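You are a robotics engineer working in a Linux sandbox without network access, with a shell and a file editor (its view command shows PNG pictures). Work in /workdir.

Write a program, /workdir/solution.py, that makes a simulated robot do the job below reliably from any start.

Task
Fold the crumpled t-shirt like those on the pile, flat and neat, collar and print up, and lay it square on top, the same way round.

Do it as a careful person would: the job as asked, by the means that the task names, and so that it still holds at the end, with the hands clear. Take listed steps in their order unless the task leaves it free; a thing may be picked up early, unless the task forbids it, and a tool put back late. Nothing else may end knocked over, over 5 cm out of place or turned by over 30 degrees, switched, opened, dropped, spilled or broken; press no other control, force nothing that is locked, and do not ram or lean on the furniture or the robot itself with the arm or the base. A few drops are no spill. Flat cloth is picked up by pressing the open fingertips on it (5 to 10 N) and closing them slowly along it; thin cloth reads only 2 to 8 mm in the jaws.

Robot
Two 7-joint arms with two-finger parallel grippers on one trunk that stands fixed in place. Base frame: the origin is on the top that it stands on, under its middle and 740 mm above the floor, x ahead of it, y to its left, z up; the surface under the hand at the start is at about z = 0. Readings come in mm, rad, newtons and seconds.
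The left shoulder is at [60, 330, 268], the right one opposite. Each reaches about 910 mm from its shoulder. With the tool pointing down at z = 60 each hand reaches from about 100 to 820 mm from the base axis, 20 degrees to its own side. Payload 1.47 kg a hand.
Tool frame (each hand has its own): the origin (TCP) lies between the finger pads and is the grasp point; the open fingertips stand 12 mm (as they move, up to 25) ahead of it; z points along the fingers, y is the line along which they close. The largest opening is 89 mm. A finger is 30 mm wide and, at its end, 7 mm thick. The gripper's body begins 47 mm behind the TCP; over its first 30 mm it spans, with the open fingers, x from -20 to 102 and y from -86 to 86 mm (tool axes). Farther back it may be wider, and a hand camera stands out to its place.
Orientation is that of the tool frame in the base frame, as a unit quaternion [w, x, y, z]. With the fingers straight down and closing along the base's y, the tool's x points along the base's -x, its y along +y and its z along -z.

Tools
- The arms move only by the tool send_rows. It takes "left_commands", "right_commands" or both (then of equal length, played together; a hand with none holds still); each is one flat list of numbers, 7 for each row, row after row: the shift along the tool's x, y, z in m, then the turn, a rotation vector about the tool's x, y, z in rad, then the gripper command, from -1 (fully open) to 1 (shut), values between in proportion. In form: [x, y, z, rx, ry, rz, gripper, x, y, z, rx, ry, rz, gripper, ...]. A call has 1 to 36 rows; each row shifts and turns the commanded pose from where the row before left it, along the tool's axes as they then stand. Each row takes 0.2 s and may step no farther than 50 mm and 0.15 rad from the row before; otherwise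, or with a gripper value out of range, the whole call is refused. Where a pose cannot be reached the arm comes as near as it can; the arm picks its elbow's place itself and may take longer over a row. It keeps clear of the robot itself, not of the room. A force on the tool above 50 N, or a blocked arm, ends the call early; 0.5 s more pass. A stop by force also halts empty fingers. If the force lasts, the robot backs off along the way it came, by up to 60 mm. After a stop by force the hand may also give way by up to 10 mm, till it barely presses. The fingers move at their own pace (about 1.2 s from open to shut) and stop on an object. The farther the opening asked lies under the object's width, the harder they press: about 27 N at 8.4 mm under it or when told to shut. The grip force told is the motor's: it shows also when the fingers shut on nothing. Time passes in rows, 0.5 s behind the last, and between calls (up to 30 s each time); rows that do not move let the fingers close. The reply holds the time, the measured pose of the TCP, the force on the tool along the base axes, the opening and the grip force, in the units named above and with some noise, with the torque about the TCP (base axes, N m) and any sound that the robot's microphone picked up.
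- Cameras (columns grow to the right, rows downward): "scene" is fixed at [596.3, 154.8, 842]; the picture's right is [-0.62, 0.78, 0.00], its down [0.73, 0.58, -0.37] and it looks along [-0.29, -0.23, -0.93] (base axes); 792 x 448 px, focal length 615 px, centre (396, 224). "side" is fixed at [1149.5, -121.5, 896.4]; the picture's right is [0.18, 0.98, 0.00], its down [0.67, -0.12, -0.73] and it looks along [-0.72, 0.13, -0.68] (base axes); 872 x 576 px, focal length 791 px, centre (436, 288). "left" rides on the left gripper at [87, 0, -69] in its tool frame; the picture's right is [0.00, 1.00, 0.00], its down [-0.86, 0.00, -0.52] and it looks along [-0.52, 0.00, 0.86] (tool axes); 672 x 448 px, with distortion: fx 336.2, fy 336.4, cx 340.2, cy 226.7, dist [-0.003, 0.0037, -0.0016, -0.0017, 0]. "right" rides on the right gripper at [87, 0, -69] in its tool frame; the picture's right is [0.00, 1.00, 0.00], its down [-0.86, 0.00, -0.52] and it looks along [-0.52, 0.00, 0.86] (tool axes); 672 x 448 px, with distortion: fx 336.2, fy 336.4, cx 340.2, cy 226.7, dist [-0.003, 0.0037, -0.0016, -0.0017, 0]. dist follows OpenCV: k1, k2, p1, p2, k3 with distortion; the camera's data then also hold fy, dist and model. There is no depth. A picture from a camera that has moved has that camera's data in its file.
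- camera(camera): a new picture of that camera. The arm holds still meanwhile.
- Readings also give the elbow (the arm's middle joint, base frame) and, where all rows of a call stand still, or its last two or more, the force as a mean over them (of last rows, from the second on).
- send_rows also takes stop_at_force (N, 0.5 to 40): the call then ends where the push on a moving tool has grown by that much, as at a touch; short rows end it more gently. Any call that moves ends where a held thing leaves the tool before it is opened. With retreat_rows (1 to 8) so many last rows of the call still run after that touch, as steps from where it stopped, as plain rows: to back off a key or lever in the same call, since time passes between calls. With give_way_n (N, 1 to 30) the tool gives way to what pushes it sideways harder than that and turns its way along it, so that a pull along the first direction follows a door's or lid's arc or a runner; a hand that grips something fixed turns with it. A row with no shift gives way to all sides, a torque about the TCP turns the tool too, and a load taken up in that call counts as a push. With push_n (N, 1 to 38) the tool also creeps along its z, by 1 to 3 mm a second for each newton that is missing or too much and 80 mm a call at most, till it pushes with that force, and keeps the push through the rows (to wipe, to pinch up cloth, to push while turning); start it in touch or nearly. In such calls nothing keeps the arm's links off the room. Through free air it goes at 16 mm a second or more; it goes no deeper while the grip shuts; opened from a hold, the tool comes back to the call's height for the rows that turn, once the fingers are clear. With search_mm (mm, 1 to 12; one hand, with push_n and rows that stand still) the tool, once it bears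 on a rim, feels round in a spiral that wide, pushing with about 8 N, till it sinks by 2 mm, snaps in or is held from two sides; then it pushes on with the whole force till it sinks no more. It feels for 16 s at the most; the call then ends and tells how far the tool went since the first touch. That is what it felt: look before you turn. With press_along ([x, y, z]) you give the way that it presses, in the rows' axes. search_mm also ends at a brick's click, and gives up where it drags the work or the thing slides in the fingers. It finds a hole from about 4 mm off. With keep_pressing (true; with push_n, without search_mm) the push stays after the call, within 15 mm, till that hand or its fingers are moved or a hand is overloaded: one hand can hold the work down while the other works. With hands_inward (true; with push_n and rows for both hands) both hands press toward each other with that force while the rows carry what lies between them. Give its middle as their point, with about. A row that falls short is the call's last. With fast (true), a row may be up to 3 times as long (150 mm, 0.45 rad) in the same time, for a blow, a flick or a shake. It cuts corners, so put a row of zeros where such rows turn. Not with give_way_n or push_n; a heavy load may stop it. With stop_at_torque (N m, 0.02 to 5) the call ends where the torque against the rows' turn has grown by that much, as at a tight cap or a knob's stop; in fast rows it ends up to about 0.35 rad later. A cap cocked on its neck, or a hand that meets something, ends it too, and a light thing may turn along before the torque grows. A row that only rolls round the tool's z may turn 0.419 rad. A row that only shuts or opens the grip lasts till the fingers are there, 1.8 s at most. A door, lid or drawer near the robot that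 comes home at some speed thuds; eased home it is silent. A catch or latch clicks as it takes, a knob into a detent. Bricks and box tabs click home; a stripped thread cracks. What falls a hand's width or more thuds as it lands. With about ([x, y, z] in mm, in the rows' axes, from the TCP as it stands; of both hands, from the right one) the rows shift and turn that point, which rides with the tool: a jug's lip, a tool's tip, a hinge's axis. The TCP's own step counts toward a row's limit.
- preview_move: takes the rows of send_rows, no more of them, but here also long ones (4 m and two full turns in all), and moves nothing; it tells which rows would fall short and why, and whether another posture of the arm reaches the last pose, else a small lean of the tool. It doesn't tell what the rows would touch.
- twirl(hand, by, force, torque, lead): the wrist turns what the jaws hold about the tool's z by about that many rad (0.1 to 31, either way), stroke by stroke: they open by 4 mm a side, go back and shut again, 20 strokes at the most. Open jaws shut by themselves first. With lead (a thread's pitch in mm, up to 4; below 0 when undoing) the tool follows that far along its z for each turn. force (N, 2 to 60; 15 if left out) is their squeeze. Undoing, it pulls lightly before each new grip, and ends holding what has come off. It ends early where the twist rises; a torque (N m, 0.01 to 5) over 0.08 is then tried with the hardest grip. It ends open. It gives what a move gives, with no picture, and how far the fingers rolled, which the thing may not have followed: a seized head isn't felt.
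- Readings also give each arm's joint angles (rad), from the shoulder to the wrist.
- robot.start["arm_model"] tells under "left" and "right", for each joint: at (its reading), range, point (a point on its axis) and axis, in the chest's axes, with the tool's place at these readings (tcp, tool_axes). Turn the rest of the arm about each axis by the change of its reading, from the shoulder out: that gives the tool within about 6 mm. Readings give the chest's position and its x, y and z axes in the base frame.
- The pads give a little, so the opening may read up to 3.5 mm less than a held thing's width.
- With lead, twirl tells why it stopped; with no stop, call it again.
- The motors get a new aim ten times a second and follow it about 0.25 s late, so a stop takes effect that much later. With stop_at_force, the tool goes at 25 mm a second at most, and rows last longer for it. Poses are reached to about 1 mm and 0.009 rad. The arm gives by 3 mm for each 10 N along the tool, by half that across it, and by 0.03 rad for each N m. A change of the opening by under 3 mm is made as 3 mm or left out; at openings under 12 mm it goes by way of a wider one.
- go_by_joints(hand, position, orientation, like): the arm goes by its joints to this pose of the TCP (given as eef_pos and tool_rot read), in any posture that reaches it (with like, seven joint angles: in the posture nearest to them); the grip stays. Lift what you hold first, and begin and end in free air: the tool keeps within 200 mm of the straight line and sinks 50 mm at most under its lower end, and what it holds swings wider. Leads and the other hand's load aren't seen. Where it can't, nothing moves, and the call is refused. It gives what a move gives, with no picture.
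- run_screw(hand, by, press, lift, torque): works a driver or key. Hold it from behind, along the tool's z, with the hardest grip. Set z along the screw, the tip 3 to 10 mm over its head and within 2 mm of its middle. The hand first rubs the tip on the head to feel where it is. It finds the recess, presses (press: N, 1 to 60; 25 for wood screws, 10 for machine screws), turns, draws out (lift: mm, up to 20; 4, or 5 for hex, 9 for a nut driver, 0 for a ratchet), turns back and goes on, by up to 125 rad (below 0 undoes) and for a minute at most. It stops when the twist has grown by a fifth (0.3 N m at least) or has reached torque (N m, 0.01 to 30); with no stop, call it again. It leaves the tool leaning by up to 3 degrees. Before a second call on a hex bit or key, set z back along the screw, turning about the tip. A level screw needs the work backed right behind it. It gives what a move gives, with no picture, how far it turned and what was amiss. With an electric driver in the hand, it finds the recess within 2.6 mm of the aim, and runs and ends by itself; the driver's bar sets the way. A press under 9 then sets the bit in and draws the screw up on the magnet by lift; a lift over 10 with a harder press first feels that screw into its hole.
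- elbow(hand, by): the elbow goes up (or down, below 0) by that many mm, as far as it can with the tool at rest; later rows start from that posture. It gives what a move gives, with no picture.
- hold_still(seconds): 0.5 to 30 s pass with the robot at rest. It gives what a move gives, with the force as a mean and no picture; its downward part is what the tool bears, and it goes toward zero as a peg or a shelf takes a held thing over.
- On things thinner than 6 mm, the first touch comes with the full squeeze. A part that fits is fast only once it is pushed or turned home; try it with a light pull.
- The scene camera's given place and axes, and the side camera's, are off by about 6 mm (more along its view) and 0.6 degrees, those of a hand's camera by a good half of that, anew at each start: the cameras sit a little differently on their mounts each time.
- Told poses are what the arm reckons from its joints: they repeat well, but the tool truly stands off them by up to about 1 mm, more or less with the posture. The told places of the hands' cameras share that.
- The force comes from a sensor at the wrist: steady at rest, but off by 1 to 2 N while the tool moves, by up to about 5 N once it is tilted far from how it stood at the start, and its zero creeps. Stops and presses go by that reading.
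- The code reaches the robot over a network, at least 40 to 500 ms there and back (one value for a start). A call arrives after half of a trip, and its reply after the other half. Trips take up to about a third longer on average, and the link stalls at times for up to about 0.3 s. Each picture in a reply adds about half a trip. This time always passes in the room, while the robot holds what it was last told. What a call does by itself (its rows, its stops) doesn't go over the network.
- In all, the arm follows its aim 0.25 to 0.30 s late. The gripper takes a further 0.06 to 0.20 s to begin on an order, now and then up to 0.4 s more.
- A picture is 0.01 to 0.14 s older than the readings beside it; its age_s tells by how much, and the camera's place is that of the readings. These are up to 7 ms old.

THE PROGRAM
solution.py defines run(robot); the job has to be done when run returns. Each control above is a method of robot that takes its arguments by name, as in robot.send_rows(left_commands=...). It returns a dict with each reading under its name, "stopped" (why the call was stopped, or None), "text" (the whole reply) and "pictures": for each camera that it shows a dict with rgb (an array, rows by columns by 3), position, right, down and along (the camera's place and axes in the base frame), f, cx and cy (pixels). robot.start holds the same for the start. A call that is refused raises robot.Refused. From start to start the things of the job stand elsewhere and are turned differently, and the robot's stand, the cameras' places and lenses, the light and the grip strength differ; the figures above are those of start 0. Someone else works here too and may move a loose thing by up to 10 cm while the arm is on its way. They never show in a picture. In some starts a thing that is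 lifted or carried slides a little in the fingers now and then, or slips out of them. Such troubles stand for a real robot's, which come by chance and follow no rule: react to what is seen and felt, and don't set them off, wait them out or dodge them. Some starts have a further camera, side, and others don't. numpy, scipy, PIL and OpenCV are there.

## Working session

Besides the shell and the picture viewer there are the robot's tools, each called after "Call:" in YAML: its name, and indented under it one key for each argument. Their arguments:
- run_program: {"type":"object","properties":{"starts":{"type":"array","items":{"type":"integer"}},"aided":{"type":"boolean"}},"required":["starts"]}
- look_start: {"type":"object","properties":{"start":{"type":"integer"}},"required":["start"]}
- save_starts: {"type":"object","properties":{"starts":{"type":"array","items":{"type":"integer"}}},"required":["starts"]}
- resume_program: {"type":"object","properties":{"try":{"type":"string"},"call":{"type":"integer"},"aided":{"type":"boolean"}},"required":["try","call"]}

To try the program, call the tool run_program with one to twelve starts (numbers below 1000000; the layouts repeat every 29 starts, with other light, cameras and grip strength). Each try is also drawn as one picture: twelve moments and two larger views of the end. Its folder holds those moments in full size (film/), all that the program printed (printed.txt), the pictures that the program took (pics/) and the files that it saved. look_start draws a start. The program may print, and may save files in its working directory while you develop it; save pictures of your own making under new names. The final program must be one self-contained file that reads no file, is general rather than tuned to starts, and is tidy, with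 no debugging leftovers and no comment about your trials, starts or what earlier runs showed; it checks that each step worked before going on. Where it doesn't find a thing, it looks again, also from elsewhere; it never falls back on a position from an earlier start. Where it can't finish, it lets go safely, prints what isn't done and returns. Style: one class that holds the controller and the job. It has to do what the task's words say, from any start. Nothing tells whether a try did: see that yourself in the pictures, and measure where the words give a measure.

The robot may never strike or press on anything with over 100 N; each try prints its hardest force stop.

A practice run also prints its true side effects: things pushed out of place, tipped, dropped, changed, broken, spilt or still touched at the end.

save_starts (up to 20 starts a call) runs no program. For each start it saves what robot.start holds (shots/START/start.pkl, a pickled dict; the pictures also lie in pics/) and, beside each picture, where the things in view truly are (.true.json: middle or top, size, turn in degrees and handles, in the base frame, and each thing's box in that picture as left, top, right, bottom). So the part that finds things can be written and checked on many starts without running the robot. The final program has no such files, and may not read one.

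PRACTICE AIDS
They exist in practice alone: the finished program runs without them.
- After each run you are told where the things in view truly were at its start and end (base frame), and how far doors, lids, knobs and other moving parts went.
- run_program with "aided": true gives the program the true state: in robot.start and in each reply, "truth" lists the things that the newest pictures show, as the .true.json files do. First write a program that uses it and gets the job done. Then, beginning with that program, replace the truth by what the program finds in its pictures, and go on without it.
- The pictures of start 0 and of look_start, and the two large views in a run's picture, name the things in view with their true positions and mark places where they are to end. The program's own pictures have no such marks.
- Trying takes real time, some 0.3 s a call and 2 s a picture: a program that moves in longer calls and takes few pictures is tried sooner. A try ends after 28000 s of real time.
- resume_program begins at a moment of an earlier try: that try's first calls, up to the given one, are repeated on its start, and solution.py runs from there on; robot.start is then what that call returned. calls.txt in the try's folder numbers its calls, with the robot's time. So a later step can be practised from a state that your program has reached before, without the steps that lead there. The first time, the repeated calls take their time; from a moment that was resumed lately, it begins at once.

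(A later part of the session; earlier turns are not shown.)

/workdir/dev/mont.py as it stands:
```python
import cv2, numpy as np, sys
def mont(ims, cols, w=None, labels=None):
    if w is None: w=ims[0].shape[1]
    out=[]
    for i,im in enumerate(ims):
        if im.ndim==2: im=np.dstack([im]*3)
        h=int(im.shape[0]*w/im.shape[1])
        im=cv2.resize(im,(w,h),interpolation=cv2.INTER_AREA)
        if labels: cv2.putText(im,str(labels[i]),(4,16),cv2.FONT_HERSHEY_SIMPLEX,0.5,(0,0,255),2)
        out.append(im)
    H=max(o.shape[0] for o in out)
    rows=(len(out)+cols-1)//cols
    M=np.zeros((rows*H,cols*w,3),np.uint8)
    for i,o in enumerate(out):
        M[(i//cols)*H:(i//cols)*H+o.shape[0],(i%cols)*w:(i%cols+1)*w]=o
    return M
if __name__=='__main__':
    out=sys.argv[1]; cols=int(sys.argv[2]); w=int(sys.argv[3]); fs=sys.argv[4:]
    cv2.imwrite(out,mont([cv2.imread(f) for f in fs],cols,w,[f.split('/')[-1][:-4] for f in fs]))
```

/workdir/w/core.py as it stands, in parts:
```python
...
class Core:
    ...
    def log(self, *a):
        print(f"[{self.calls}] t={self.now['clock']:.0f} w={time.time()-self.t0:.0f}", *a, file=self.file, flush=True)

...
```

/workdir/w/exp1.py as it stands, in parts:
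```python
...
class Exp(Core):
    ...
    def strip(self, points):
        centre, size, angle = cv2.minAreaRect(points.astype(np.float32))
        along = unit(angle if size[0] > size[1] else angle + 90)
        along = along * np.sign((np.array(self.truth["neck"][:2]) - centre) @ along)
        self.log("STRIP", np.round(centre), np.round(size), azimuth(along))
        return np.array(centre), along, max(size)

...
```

View /workdir/runs/010_start0/film.png

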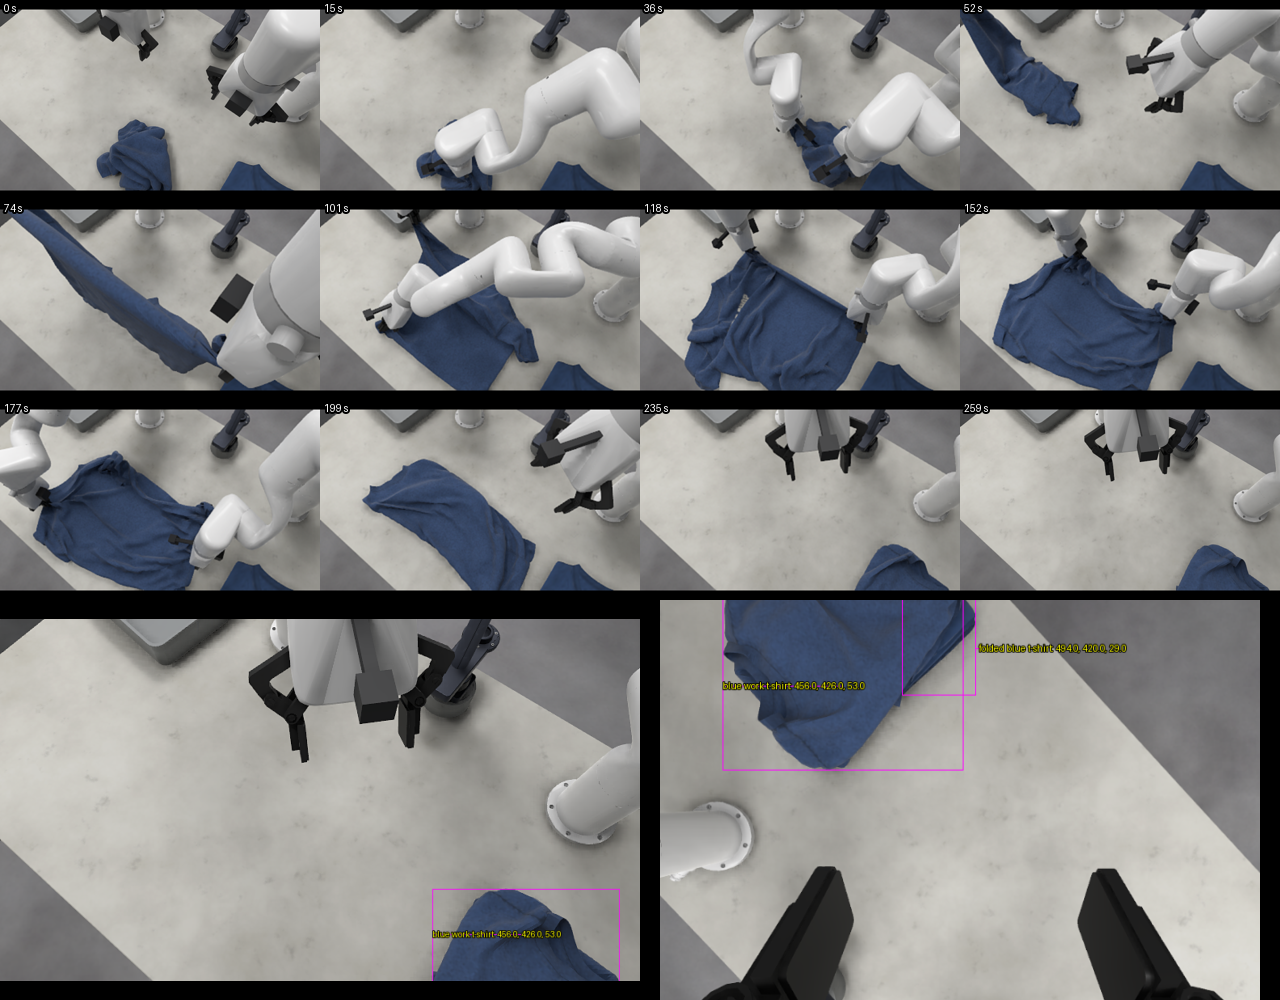

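```bash
cd /workdir; cat > dev/sides.py <<'E'
import sys,re,glob,cv2,os
sys.path.insert(0,'/workdir/dev')
from mont import mont
run=sys.argv[1]; 
tags=[l.split('SIDE ')[1].strip() for l in open(f'/workdir/runs/{run}/log.txt') if 'SIDE ' in l and 'SIDE span' not in l]
fs=sorted(glob.glob(f'/workdir/runs/{run}/pics/*_side.png'))
if len(fs)>len(tags): fs=fs[len(fs)-len(tags):]
ims=[cv2.imread(f) for f in fs]
cv2.imwrite(f'/tmp/sides.png',mont(ims,4,480,tags))
fs=sorted(glob.glob(f'/workdir/runs/{run}/v*.png'))
cv2.imwrite(f'/tmp/tops.png',mont([cv2.imread(f) for f in fs],3,640,[os.path.basename(f) for f in fs]))
E
python3 dev/sides.py 010_start0
```

```text
(no output)
```

View /tmp/sides.png

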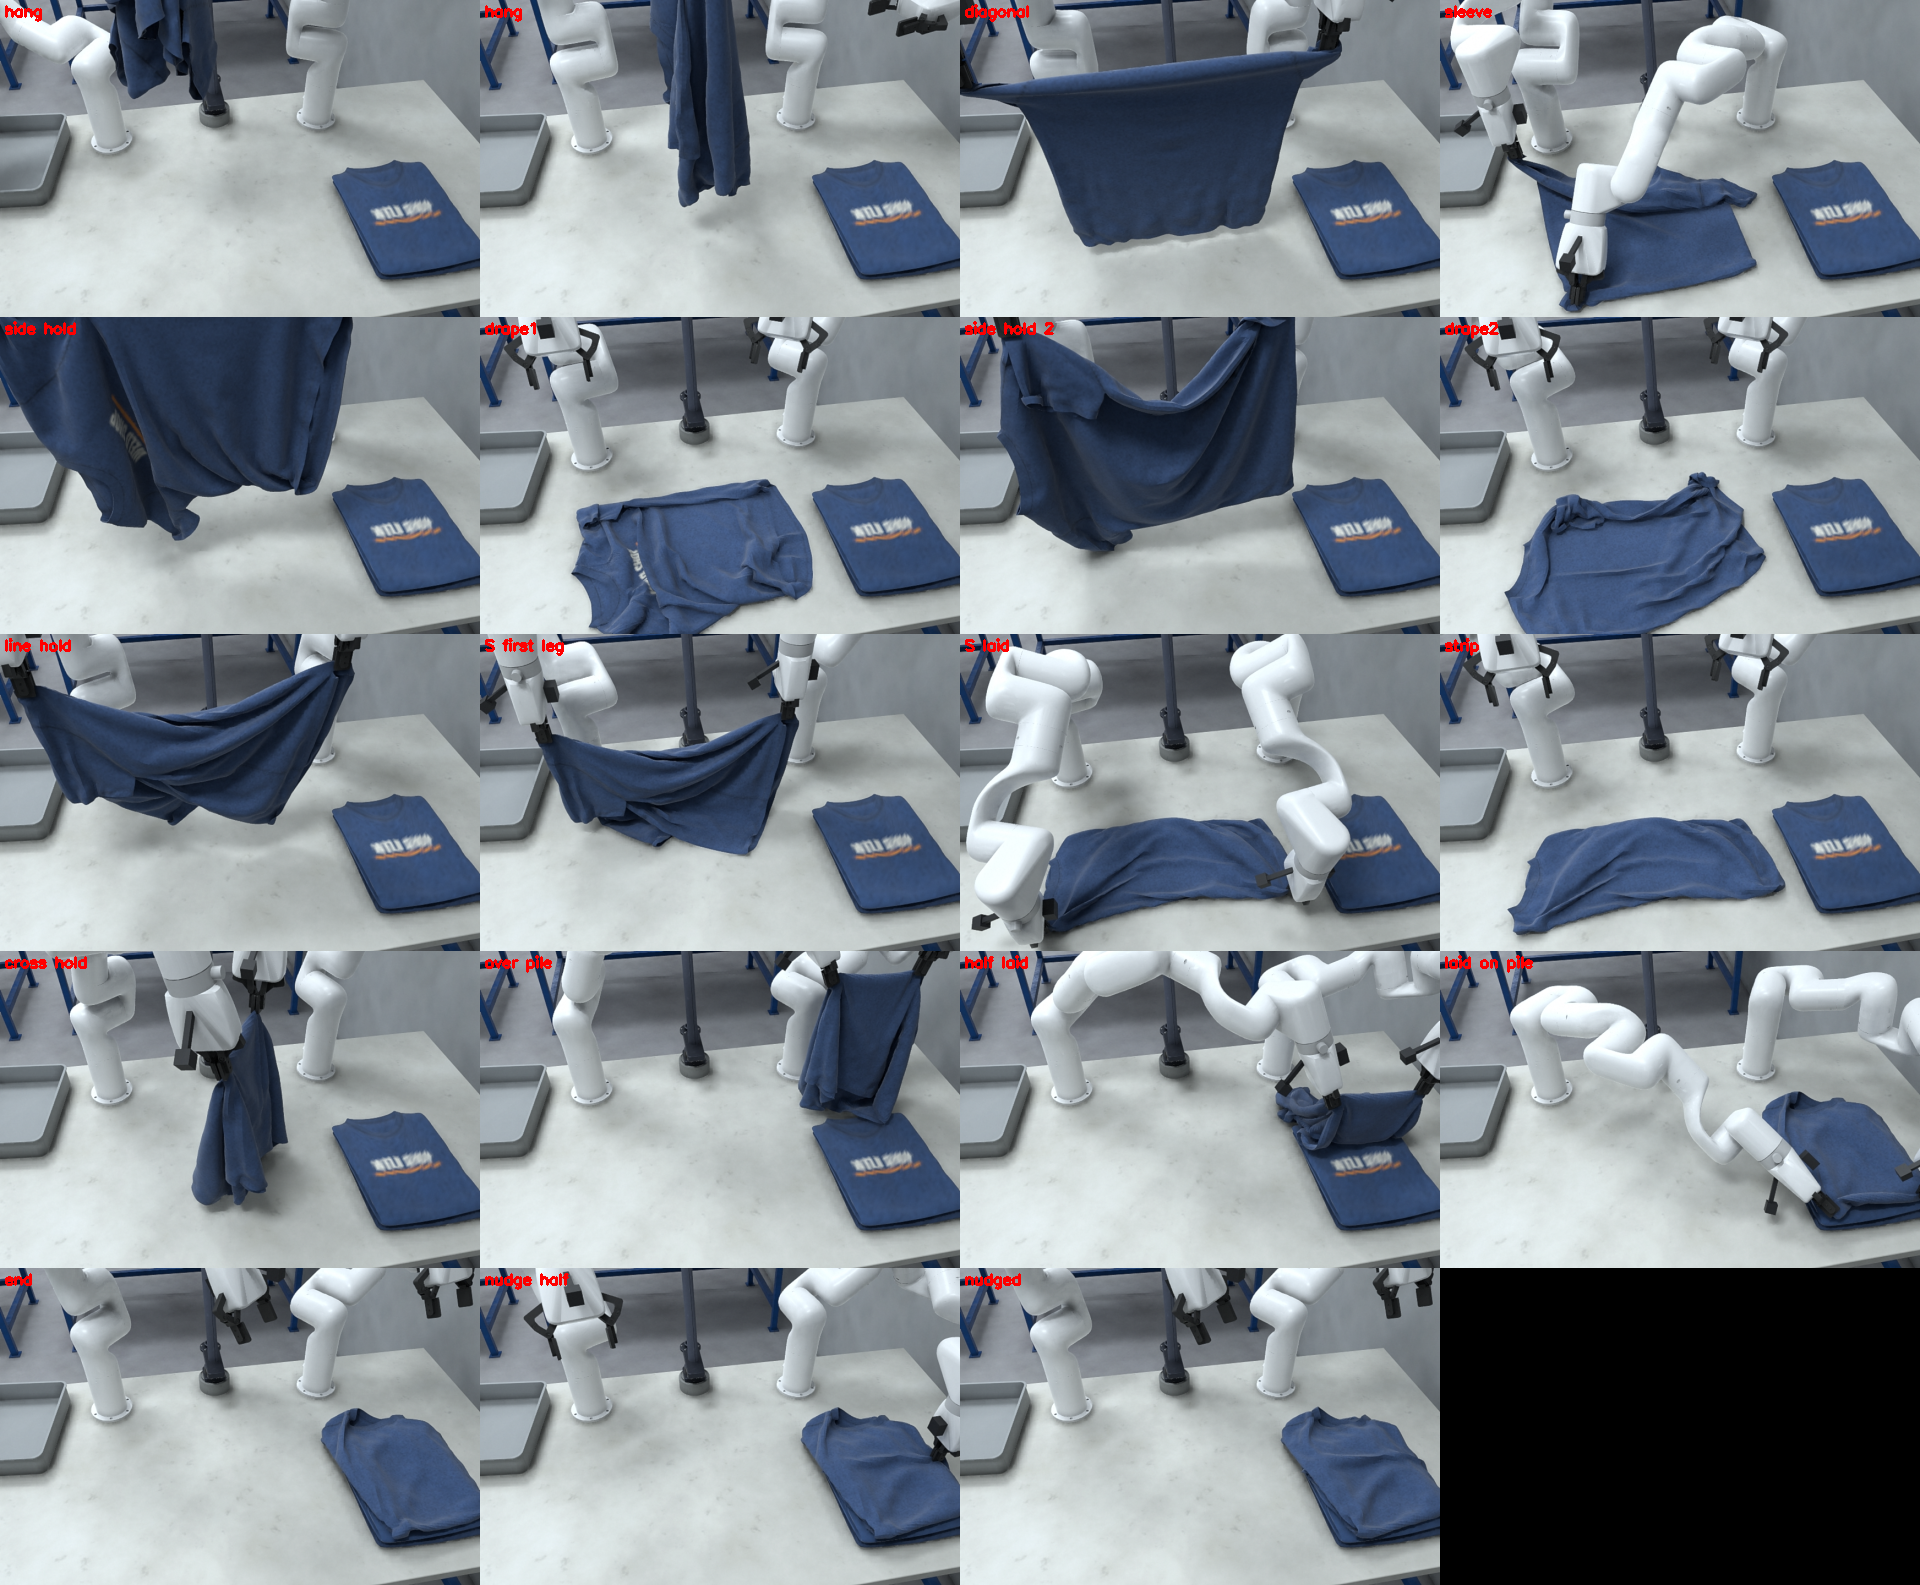

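View /tmp/tops.png

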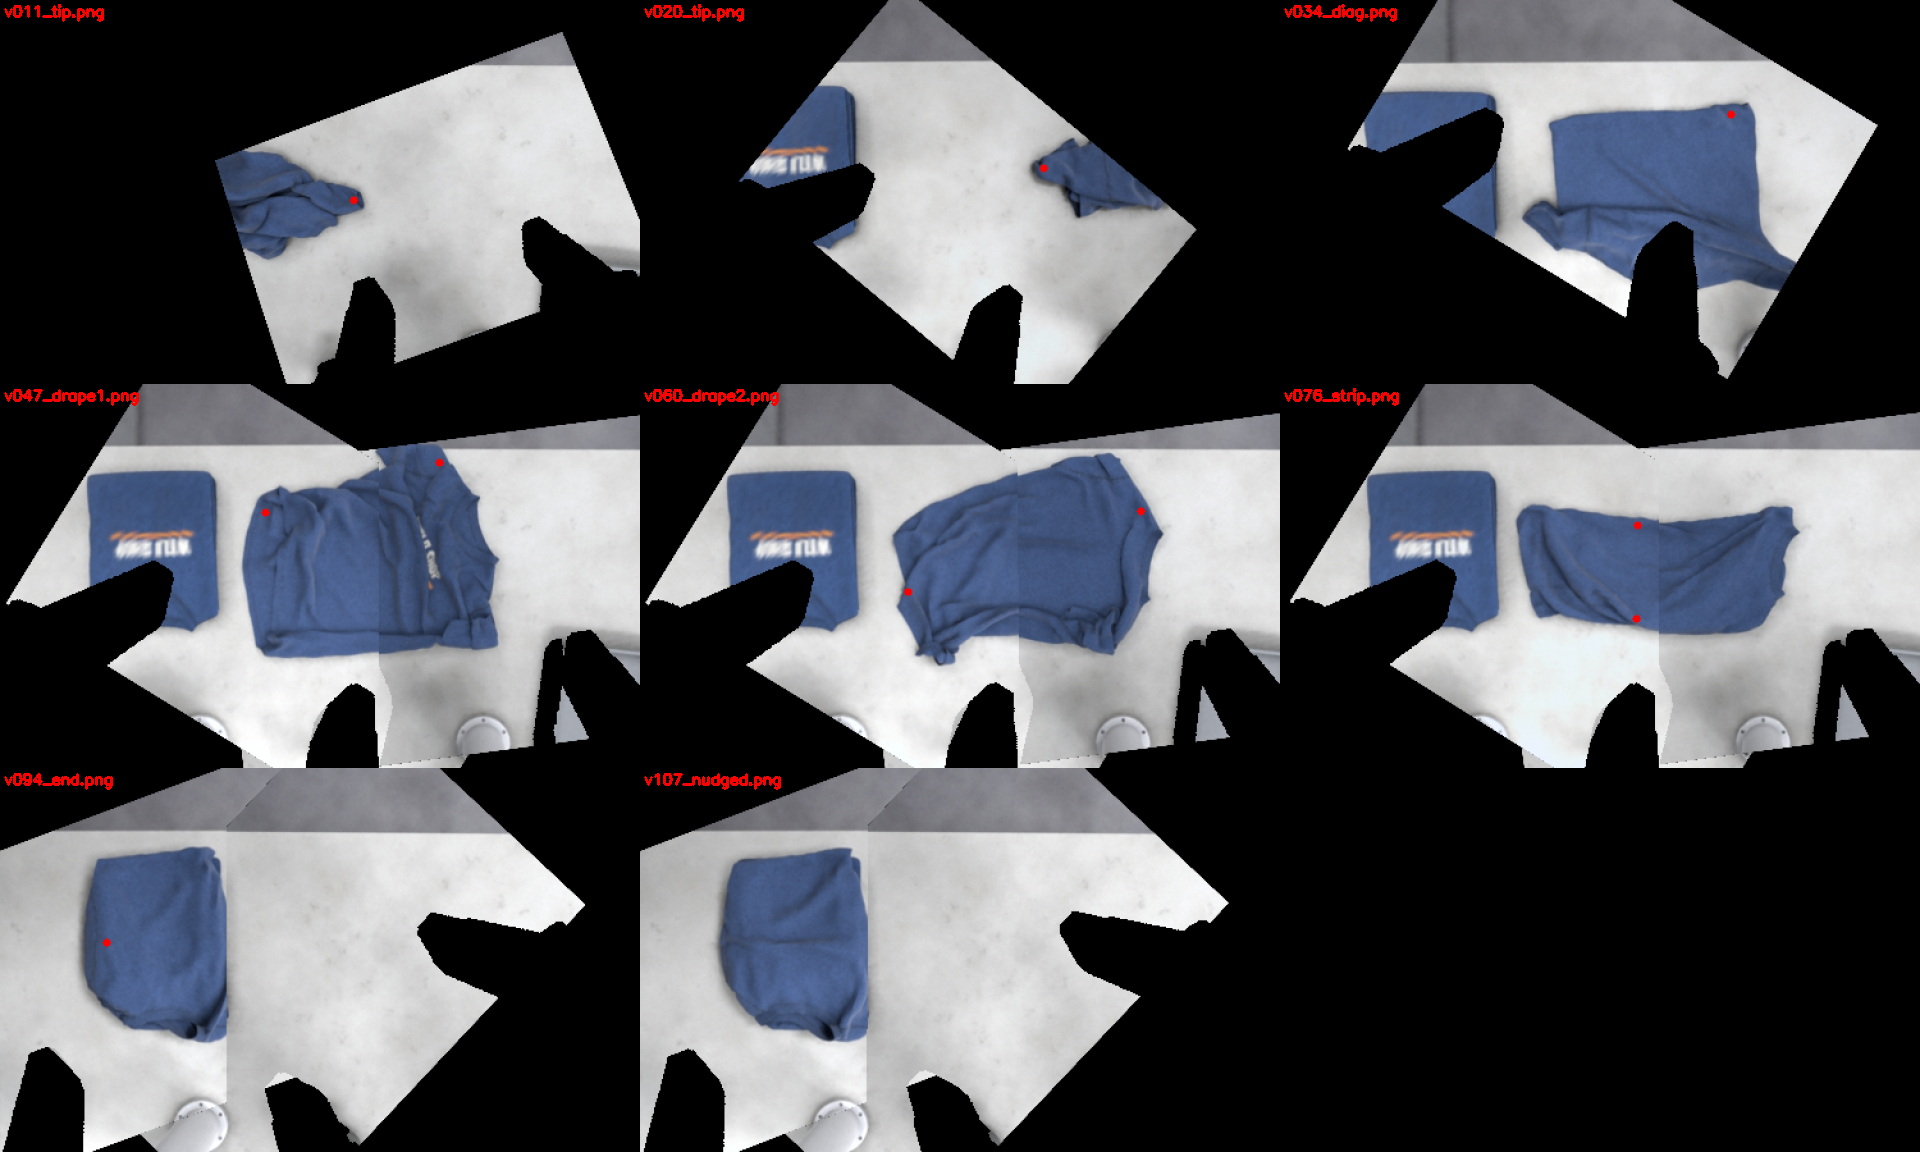

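```bash
cd /workdir; python3 dev/sides.py 010_start58; grep -v "send_rows\|go_by\|truth left\|truth right" runs/010_start58/log.txt | cut -c1-200
```

```text
[0] t=0 w=0 variant {'beside': True, 'hand': 'left', 'way': 'T', 'w': 50, 'lean': 15, 'first': -1, 'f': 7, 'edge': True, 'drag': 40, 'in': 18}
[0] t=0 w=0    truth  [[642, 92, 2], [561, 6, 2], [657, -63, 1], [590, 100, 1]] [458, -79, 2] 0.14
[8] t=21 w=174 LENGTH 428.0
[9] t=21 w=183    truth side [[545, -123, 519], [505, -160, 569], [421, -199, 419], [515, -78, 461]] [344, -165, 502] 0.09
[9] t=21 w=183 SIDE hang
[11] t=29 w=282 PINCH {'right': [422.0, -38.0, 3.0, 88.0, 0.0, 0.0]} gap 103
[17] t=46 w=521 LENGTH 736.0
[18] t=46 w=528    truth side [[535, -22, 105], [570, -49, 335], [456, -37, 802], [404, 12, 171]] [423, -120, 497] 0.07
[18] t=46 w=528 SIDE hang
[20] t=53 w=621 PINCH {'left': [455.0, -159.0, 3.0, -83.0, 0.0, -0.0]} gap 162
[26] t=73 w=975 TAUT at 639.2163425259522
[27] t=73 w=982    truth side [[491, 98, 10], [505, -333, 33], [495, -414, 497], [497, 237, 496]] [467, -95, 386] 0.13
[27] t=73 w=982 SIDE diagonal
[27] t=73 w=982 HEM in right span 617.2163425259522
[34] t=87 w=1217 PINCH {'left': [604.0, -203.0, 3.0, -0.0, 30.0, 0.0]} gap 153
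[37] t=101 w=1460    truth side [[578, 100, 2], [612, -322, 2], [285, -405, 148], [288, 174, 4]] [240, -152, 2] 0.54
[37] t=101 w=1460 SIDE sleeve
[40] t=112 w=1596 TAUT at 486.18890022377474
[41] t=112 w=1602    truth side [[523, 164, 350], [503, 139, 531], [483, -334, 662], [462, -37, 96]] [484, -314, 330] 0.1
[41] t=112 w=1602 SIDE side hold
[41] t=112 w=1602 SIDE span 464.18890022377474
[48] t=126 w=1761    truth side [[455, 248, 26], [344, 128, 15], [339, -334, 35], [757, -48, 7]] [495, -309, 2] 0.6
[48] t=126 w=1761 SIDE drape1
[48] t=126 w=1761 FRAME [455. 248.] [ 0.44527961 -0.89539157] [-0.89539157 -0.44527961] False
[48] t=126 w=1761 PINCH {'left': [444.0, 225.0, 3.0, -64.0, 0.0, -0.0], 'right': [643.0, -175.0, 3.0, -64.0, 0.0, -0.0]} gap 214
[54] t=147 w=1987    truth side [[479, 149, 595], [411, 171, 183], [441, -316, 73], [494, -315, 451]] [478, -389, 425] 0.15
[54] t=147 w=1987 SIDE side hold 2
[61] t=161 w=2113    truth side [[295, 153, 39], [529, 174, 2], [761, -308, -1], [390, -335, 9]] [406, -395, 2] 0.65
[61] t=161 w=2113 SIDE drape2
[61] t=161 w=2113 FRAME [529. 174.] [ 0.17598208 -0.98439337] [-0.98439337 -0.17598208] True
[61] t=161 w=2113 PINCH {'left': [443.0, 174.0, 3.0, -80.0, 0.0, -0.0], 'right': [541.0, -377.0, 3.0, -80.0, 0.0, -0.0]} gap 214
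[67] t=178 w=2267    truth side [[373, 167, 244], [438, 143, 312], [446, -361, 280], [338, -245, 38]] [403, -381, 384] 0.19
[67] t=178 w=2267 SIDE line hold
[69] t=184 w=2343    truth side [[368, 163, 9], [444, 162, 3], [438, -371, 6], [186, -232, 1]] [506, -389, 9] 0.58
[69] t=184 w=2343 SIDE laid 1
[74] t=192 w=2381 PINCH {'left': [318.0, 161.0, 3.0, -91.0, -0.0, -0.0], 'right': [310.0, -331.0, 3.0, 89.0, 1.0, 30.0]} gap 214
[80] t=209 w=2541    truth side [[557, 152, 138], [439, 168, 3], [432, -369, 5], [435, -284, 36]] [509, -401, 14] 0.34
[80] t=209 w=2541 SIDE tuck 2 up
[82] t=212 w=2587    truth side [[369, 158, 16], [422, 165, 2], [429, -368, 3], [416, -272, 2]] [499, -402, 2] 0.41
[82] t=212 w=2587 SIDE laid 2
[88] t=220 w=2640    truth side [[368, 159, 14], [422, 165, 2], [430, -369, 3], [416, -271, 1]] [499, -401, 2] 0.41
[88] t=220 w=2640 SIDE strip
[88] t=220 w=2640 STRIP [466. -93.] [292. 654.] -86.9059422016144
[88] t=220 w=2640 PINCH {'left': [396.0, -52.0, 3.0, 93.0, -0.0, 0.0], 'right': [553.0, -43.0, 3.0, 113.0, -8.0, 18.0]} gap 26
[92] t=237 w=2818 GAP [33.0, 34.0, 28.0]
[94] t=242 w=2875    truth side [[433, 93, 141], [452, 12, 176], [522, 21, 64], [378, -34, 113]] [464, -66, 12] 0.12
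[94] t=242 w=2875 SIDE cross hold
[96] t=247 w=2926    truth side [[336, 148, 131], [277, 98, 170], [299, 25, 53], [201, 136, 83]] [215, 58, 9] 0.11
[96] t=247 w=2926 SIDE over pile
[96] t=247 w=2926 GAP [24.0, 24.0]
[98] t=251 w=2966    truth side [[469, 144, 1], [441, 104, 13], [341, 23, 1], [246, 143, 21]] [222, 62, 6] 0.23
[98] t=251 w=2966 SIDE half laid
[98] t=251 w=2966 GAP [6.0]
[100] t=254 w=2994    truth side [[528, 150, 2], [517, 109, 16], [429, 29, 1], [356, 148, 23]] [316, 61, 6] 0.28
[100] t=254 w=2994 SIDE laid on pile
[107] t=267 w=3040    truth side [[528, 150, 2], [516, 109, 16], [429, 29, 1], [355, 148, 22]] [315, 61, 7] 0.28
[107] t=267 w=3040 SIDE end
[108] t=270 w=3042 PINCH {'left': [501.0, 209.0, 13.0, 2.0, 0.0, 0.0]} gap 214
[110] t=278 w=3073 EMPTY PINCH ['left']
[113] t=285 w=3103 EMPTY PINCH ['left']
[119] t=299 w=3220    truth side [[524, 247, 2], [503, 211, 18], [429, 159, 1], [387, 321, 52]] [328, 226, 9] 0.28
[119] t=299 w=3220 SIDE nudge half
[126] t=308 w=3260    truth side [[521, 266, 9], [502, 264, 27], [442, 270, 1], [403, 473, 40]] [354, 316, 43] 0.29
[126] t=308 w=3260 SIDE nudged
```

View /tmp/sides.png

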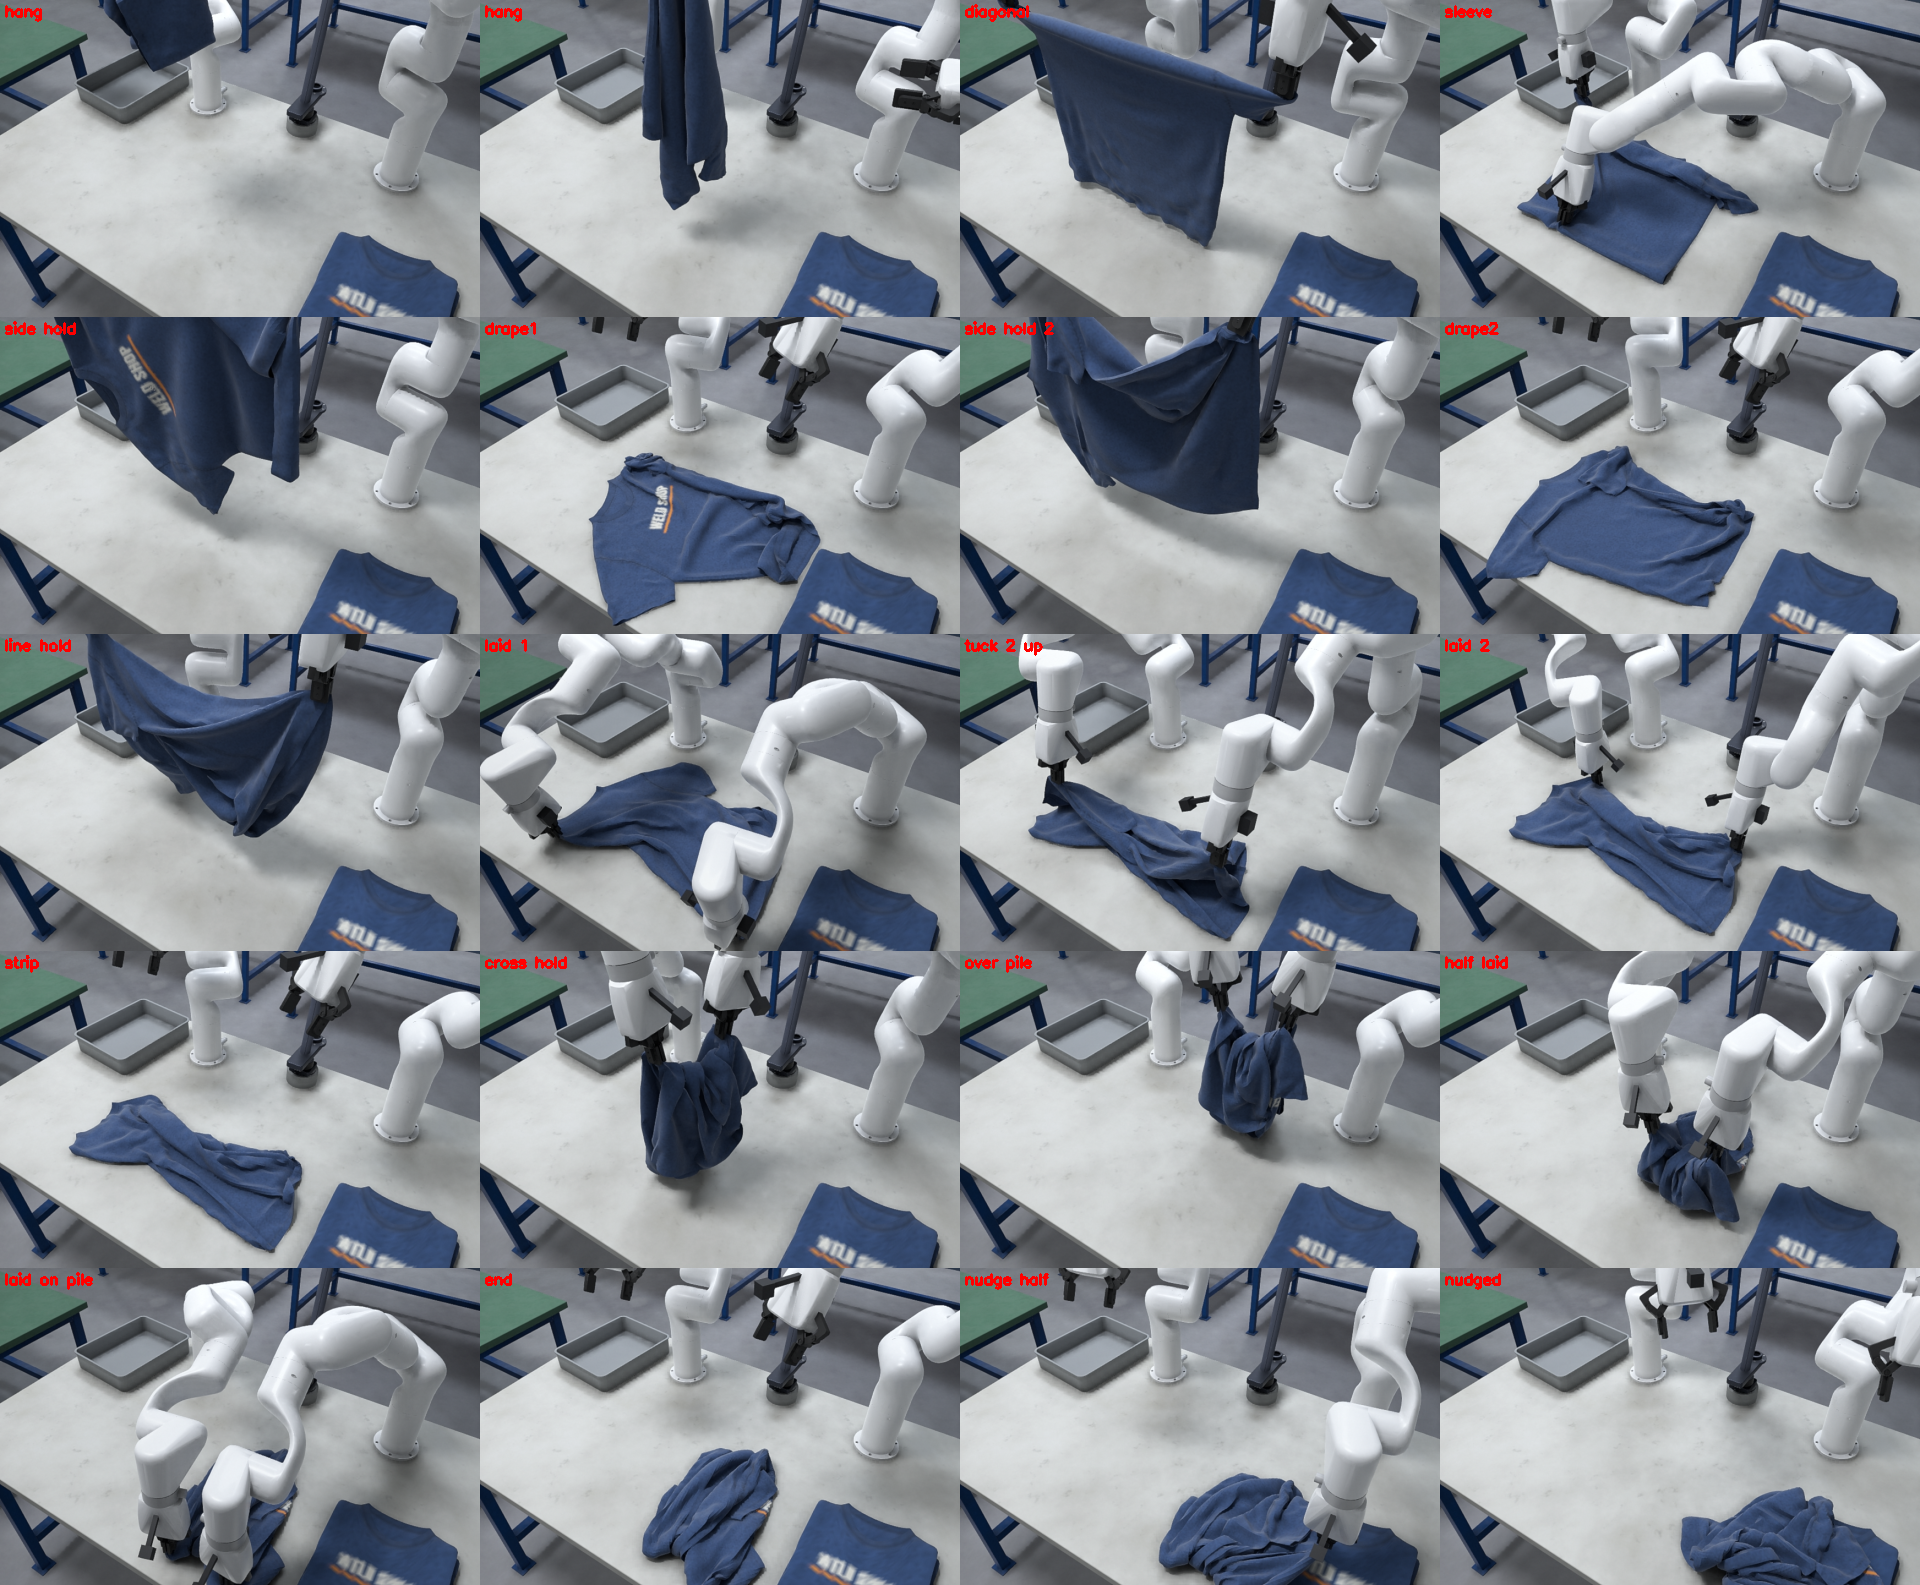

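View /tmp/tops.png

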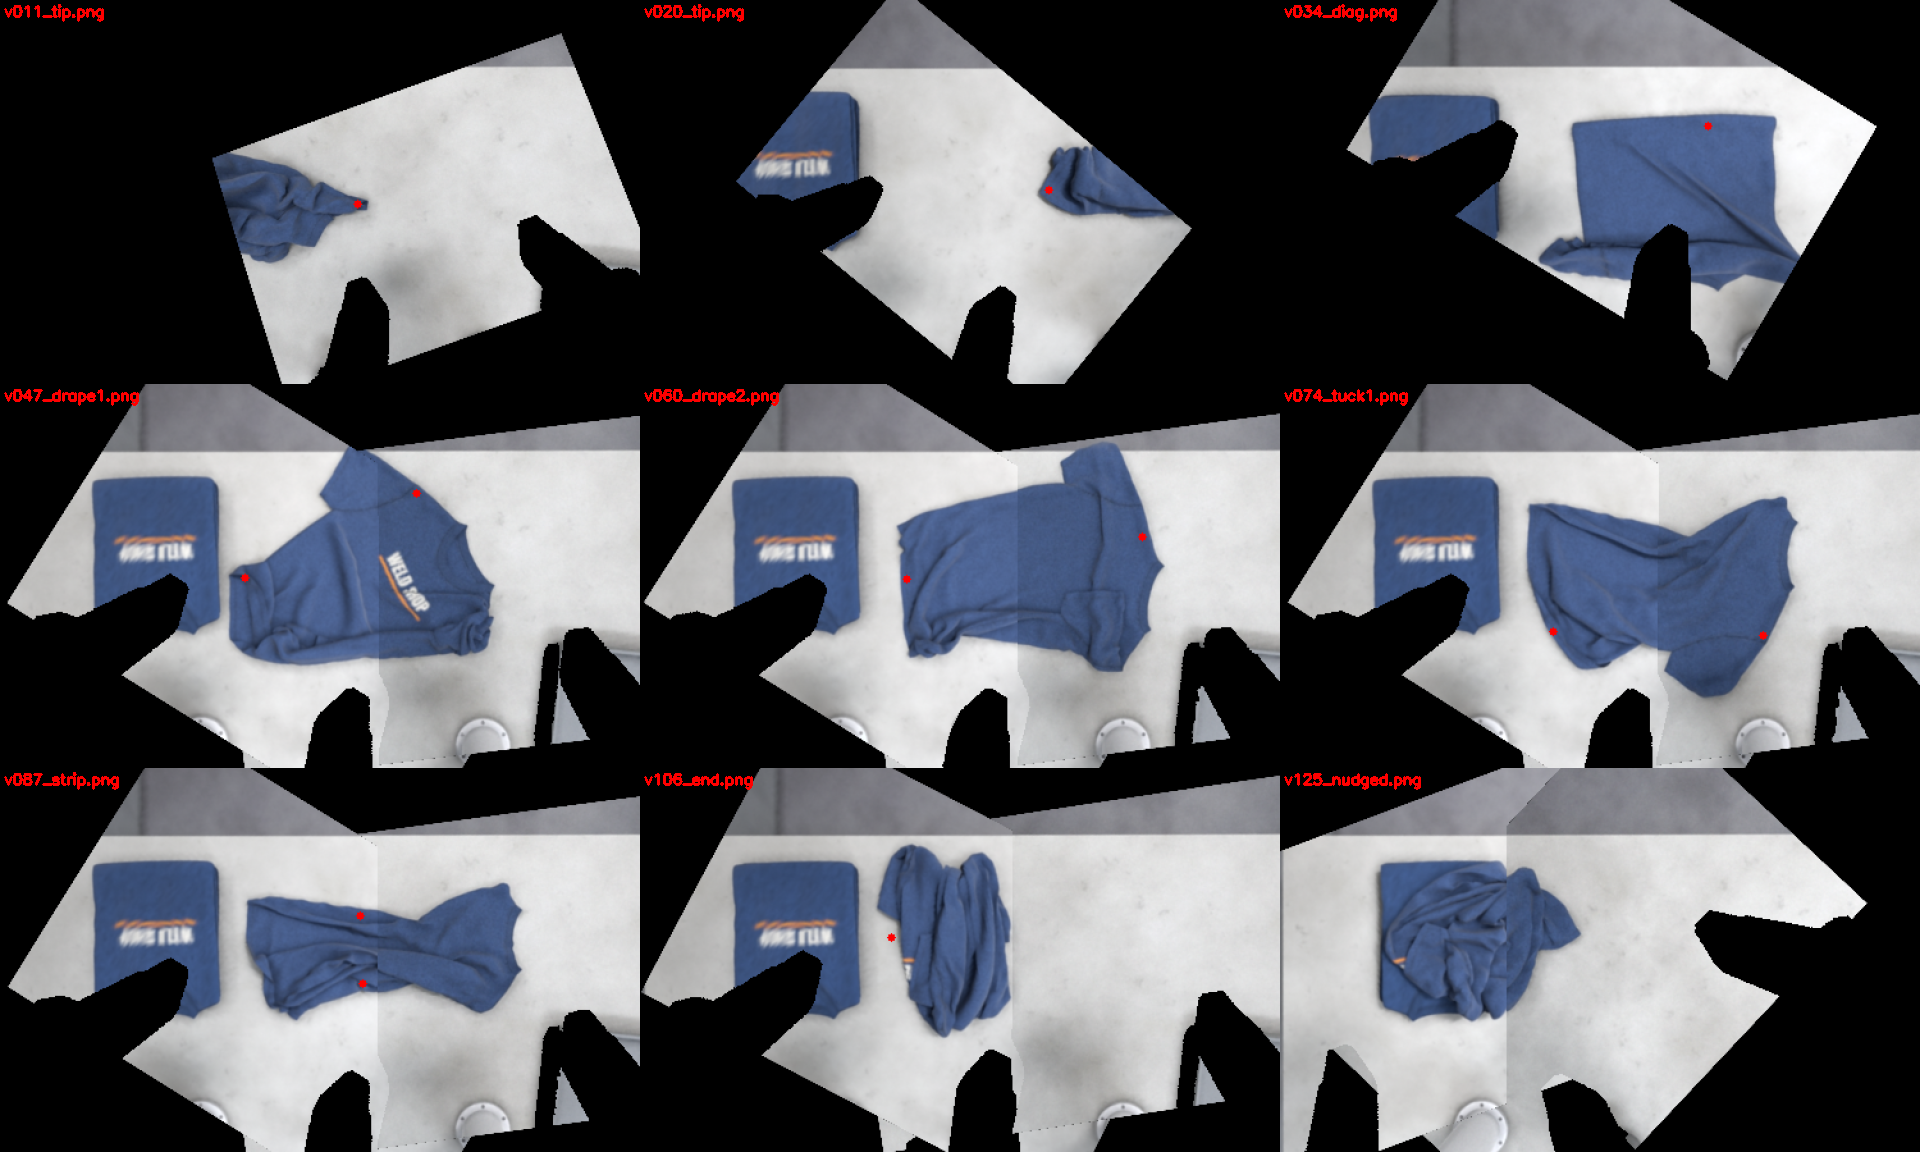

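```bash
cd /workdir; cat > /tmp/m.py <<'E'
import sys,re,glob,cv2,os
sys.path.insert(0,'/workdir/dev')
from mont import mont
ims=[];lab=[]
for s in (42,52,81,46,55,26):
    for t in ('diag','drape1','drape2','strip','end'):
        f=glob.glob(f'/workdir/runs/010_start{s}/v*_{t}.png')
        ims.append(cv2.imread(f[0])[20:260,40:440] if f else ims[-1]*0); lab.append(f'{s} {t}')
cv2.imwrite('/tmp/tops.png',mont(ims,5,400,lab))
ims=[];lab=[]
for s in (42,52,81,46,55,26,13,23,17):
    run=f'010_start{s}'
    tags=[l.split('SIDE ')[1].strip() for l in open(f'/workdir/runs/{run}/log.txt') if 'SIDE ' in l and 'SIDE span' not in l]
    fs=sorted(glob.glob(f'/workdir/runs/{run}/pics/*_side.png'))
    fs=fs[len(fs)-len(tags):]
    for t in ('diagonal','side hold'):
        if t in tags: ims.append(cv2.imread(fs[tags.index(t)])); lab.append(f'{s} {t}')
cv2.imwrite('/tmp/sides.png',mont(ims,4,480,lab))
E
python3 /tmp/m.py; for s in 42 52 81 46 55 26 13 23 17; do echo == $s; grep -B2 "SIDE diagonal" runs/010_start$s/log.txt | cut -c1-200; done
```

```text
== 42
[26] t=80 w=1116 TAUT at 707.1628082250494
[27] t=80 w=1122    truth side [[494, 265, 502], [501, 22, 202], [496, -400, 498], [470, 104, 99]] [477, -245, 204] 0.13
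[27] t=80 w=1122 SIDE diagonal
== 52
[26] t=74 w=1081 TAUT at 693.9981343430763
[27] t=74 w=1085    truth side [[491, 188, 503], [489, -39, 215], [497, -451, 492], [471, 39, 91]] [476, -313, 203] 0.12
[27] t=74 w=1085 SIDE diagonal
== 81
[26] t=73 w=1121 TAUT at 698.071173467155
[27] t=73 w=1125    truth side [[477, 169, 19], [481, -252, 2], [496, -457, 508], [496, 230, 497]] [470, -87, 383] 0.12
[27] t=73 w=1125 SIDE diagonal
== 46
[26] t=73 w=1052 TAUT at 633.0088033020298
[27] t=73 w=1055    truth side [[502, 62, 3], [481, -377, 2], [497, -491, 496], [498, 122, 494]] [464, -168, 393] 0.13
[27] t=73 w=1055 SIDE diagonal
== 55
[26] t=80 w=1118 TAUT at 681.3432930846699
[27] t=80 w=1122    truth side [[492, 137, 509], [457, -56, 465], [510, -501, 501], [488, -55, 60]] [503, -412, 185] 0.13
[27] t=80 w=1122 SIDE diagonal
== 26
[26] t=70 w=1019 TAUT at 635.7735476851204
[27] t=70 w=1022    truth side [[478, 141, 472], [511, -106, 200], [500, -479, 497], [477, 12, 102]] [483, -338, 205] 0.11
[27] t=70 w=1022 SIDE diagonal
== 13
[26] t=76 w=1149 TAUT at 650.0897828487068
[27] t=76 w=1156    truth side [[515, -86, 191], [496, -353, 494], [479, -98, 139], [471, 246, 467]] [498, 101, 370] 0.13
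[27] t=76 w=1156 SIDE diagonal
== 23
[26] t=69 w=1002 TAUT at 662.1233653761075
[27] t=69 w=1006    truth side [[486, 130, 2], [497, -322, 4], [484, -430, 489], [498, 210, 494]] [473, -104, 348] 0.12
[27] t=69 w=1006 SIDE diagonal
== 17
[26] t=69 w=1064 TAUT at 683.6335748990435
[27] t=69 w=1067    truth side [[520, -125, 4], [536, -472, 12], [492, -522, 486], [513, -371, 1]] [446, -570, 158] 0.14
[27] t=69 w=1067 SIDE diagonal
--
[57] t=151 w=2246 TAUT at 704.5011886847319
[58] t=151 w=2250    truth side [[493, -559, 507], [496, -309, 440], [493, 149, 498], [494, -523, 480]] [528, -154, 385] 0.14
[58] t=151 w=2250 SIDE diagonal
```

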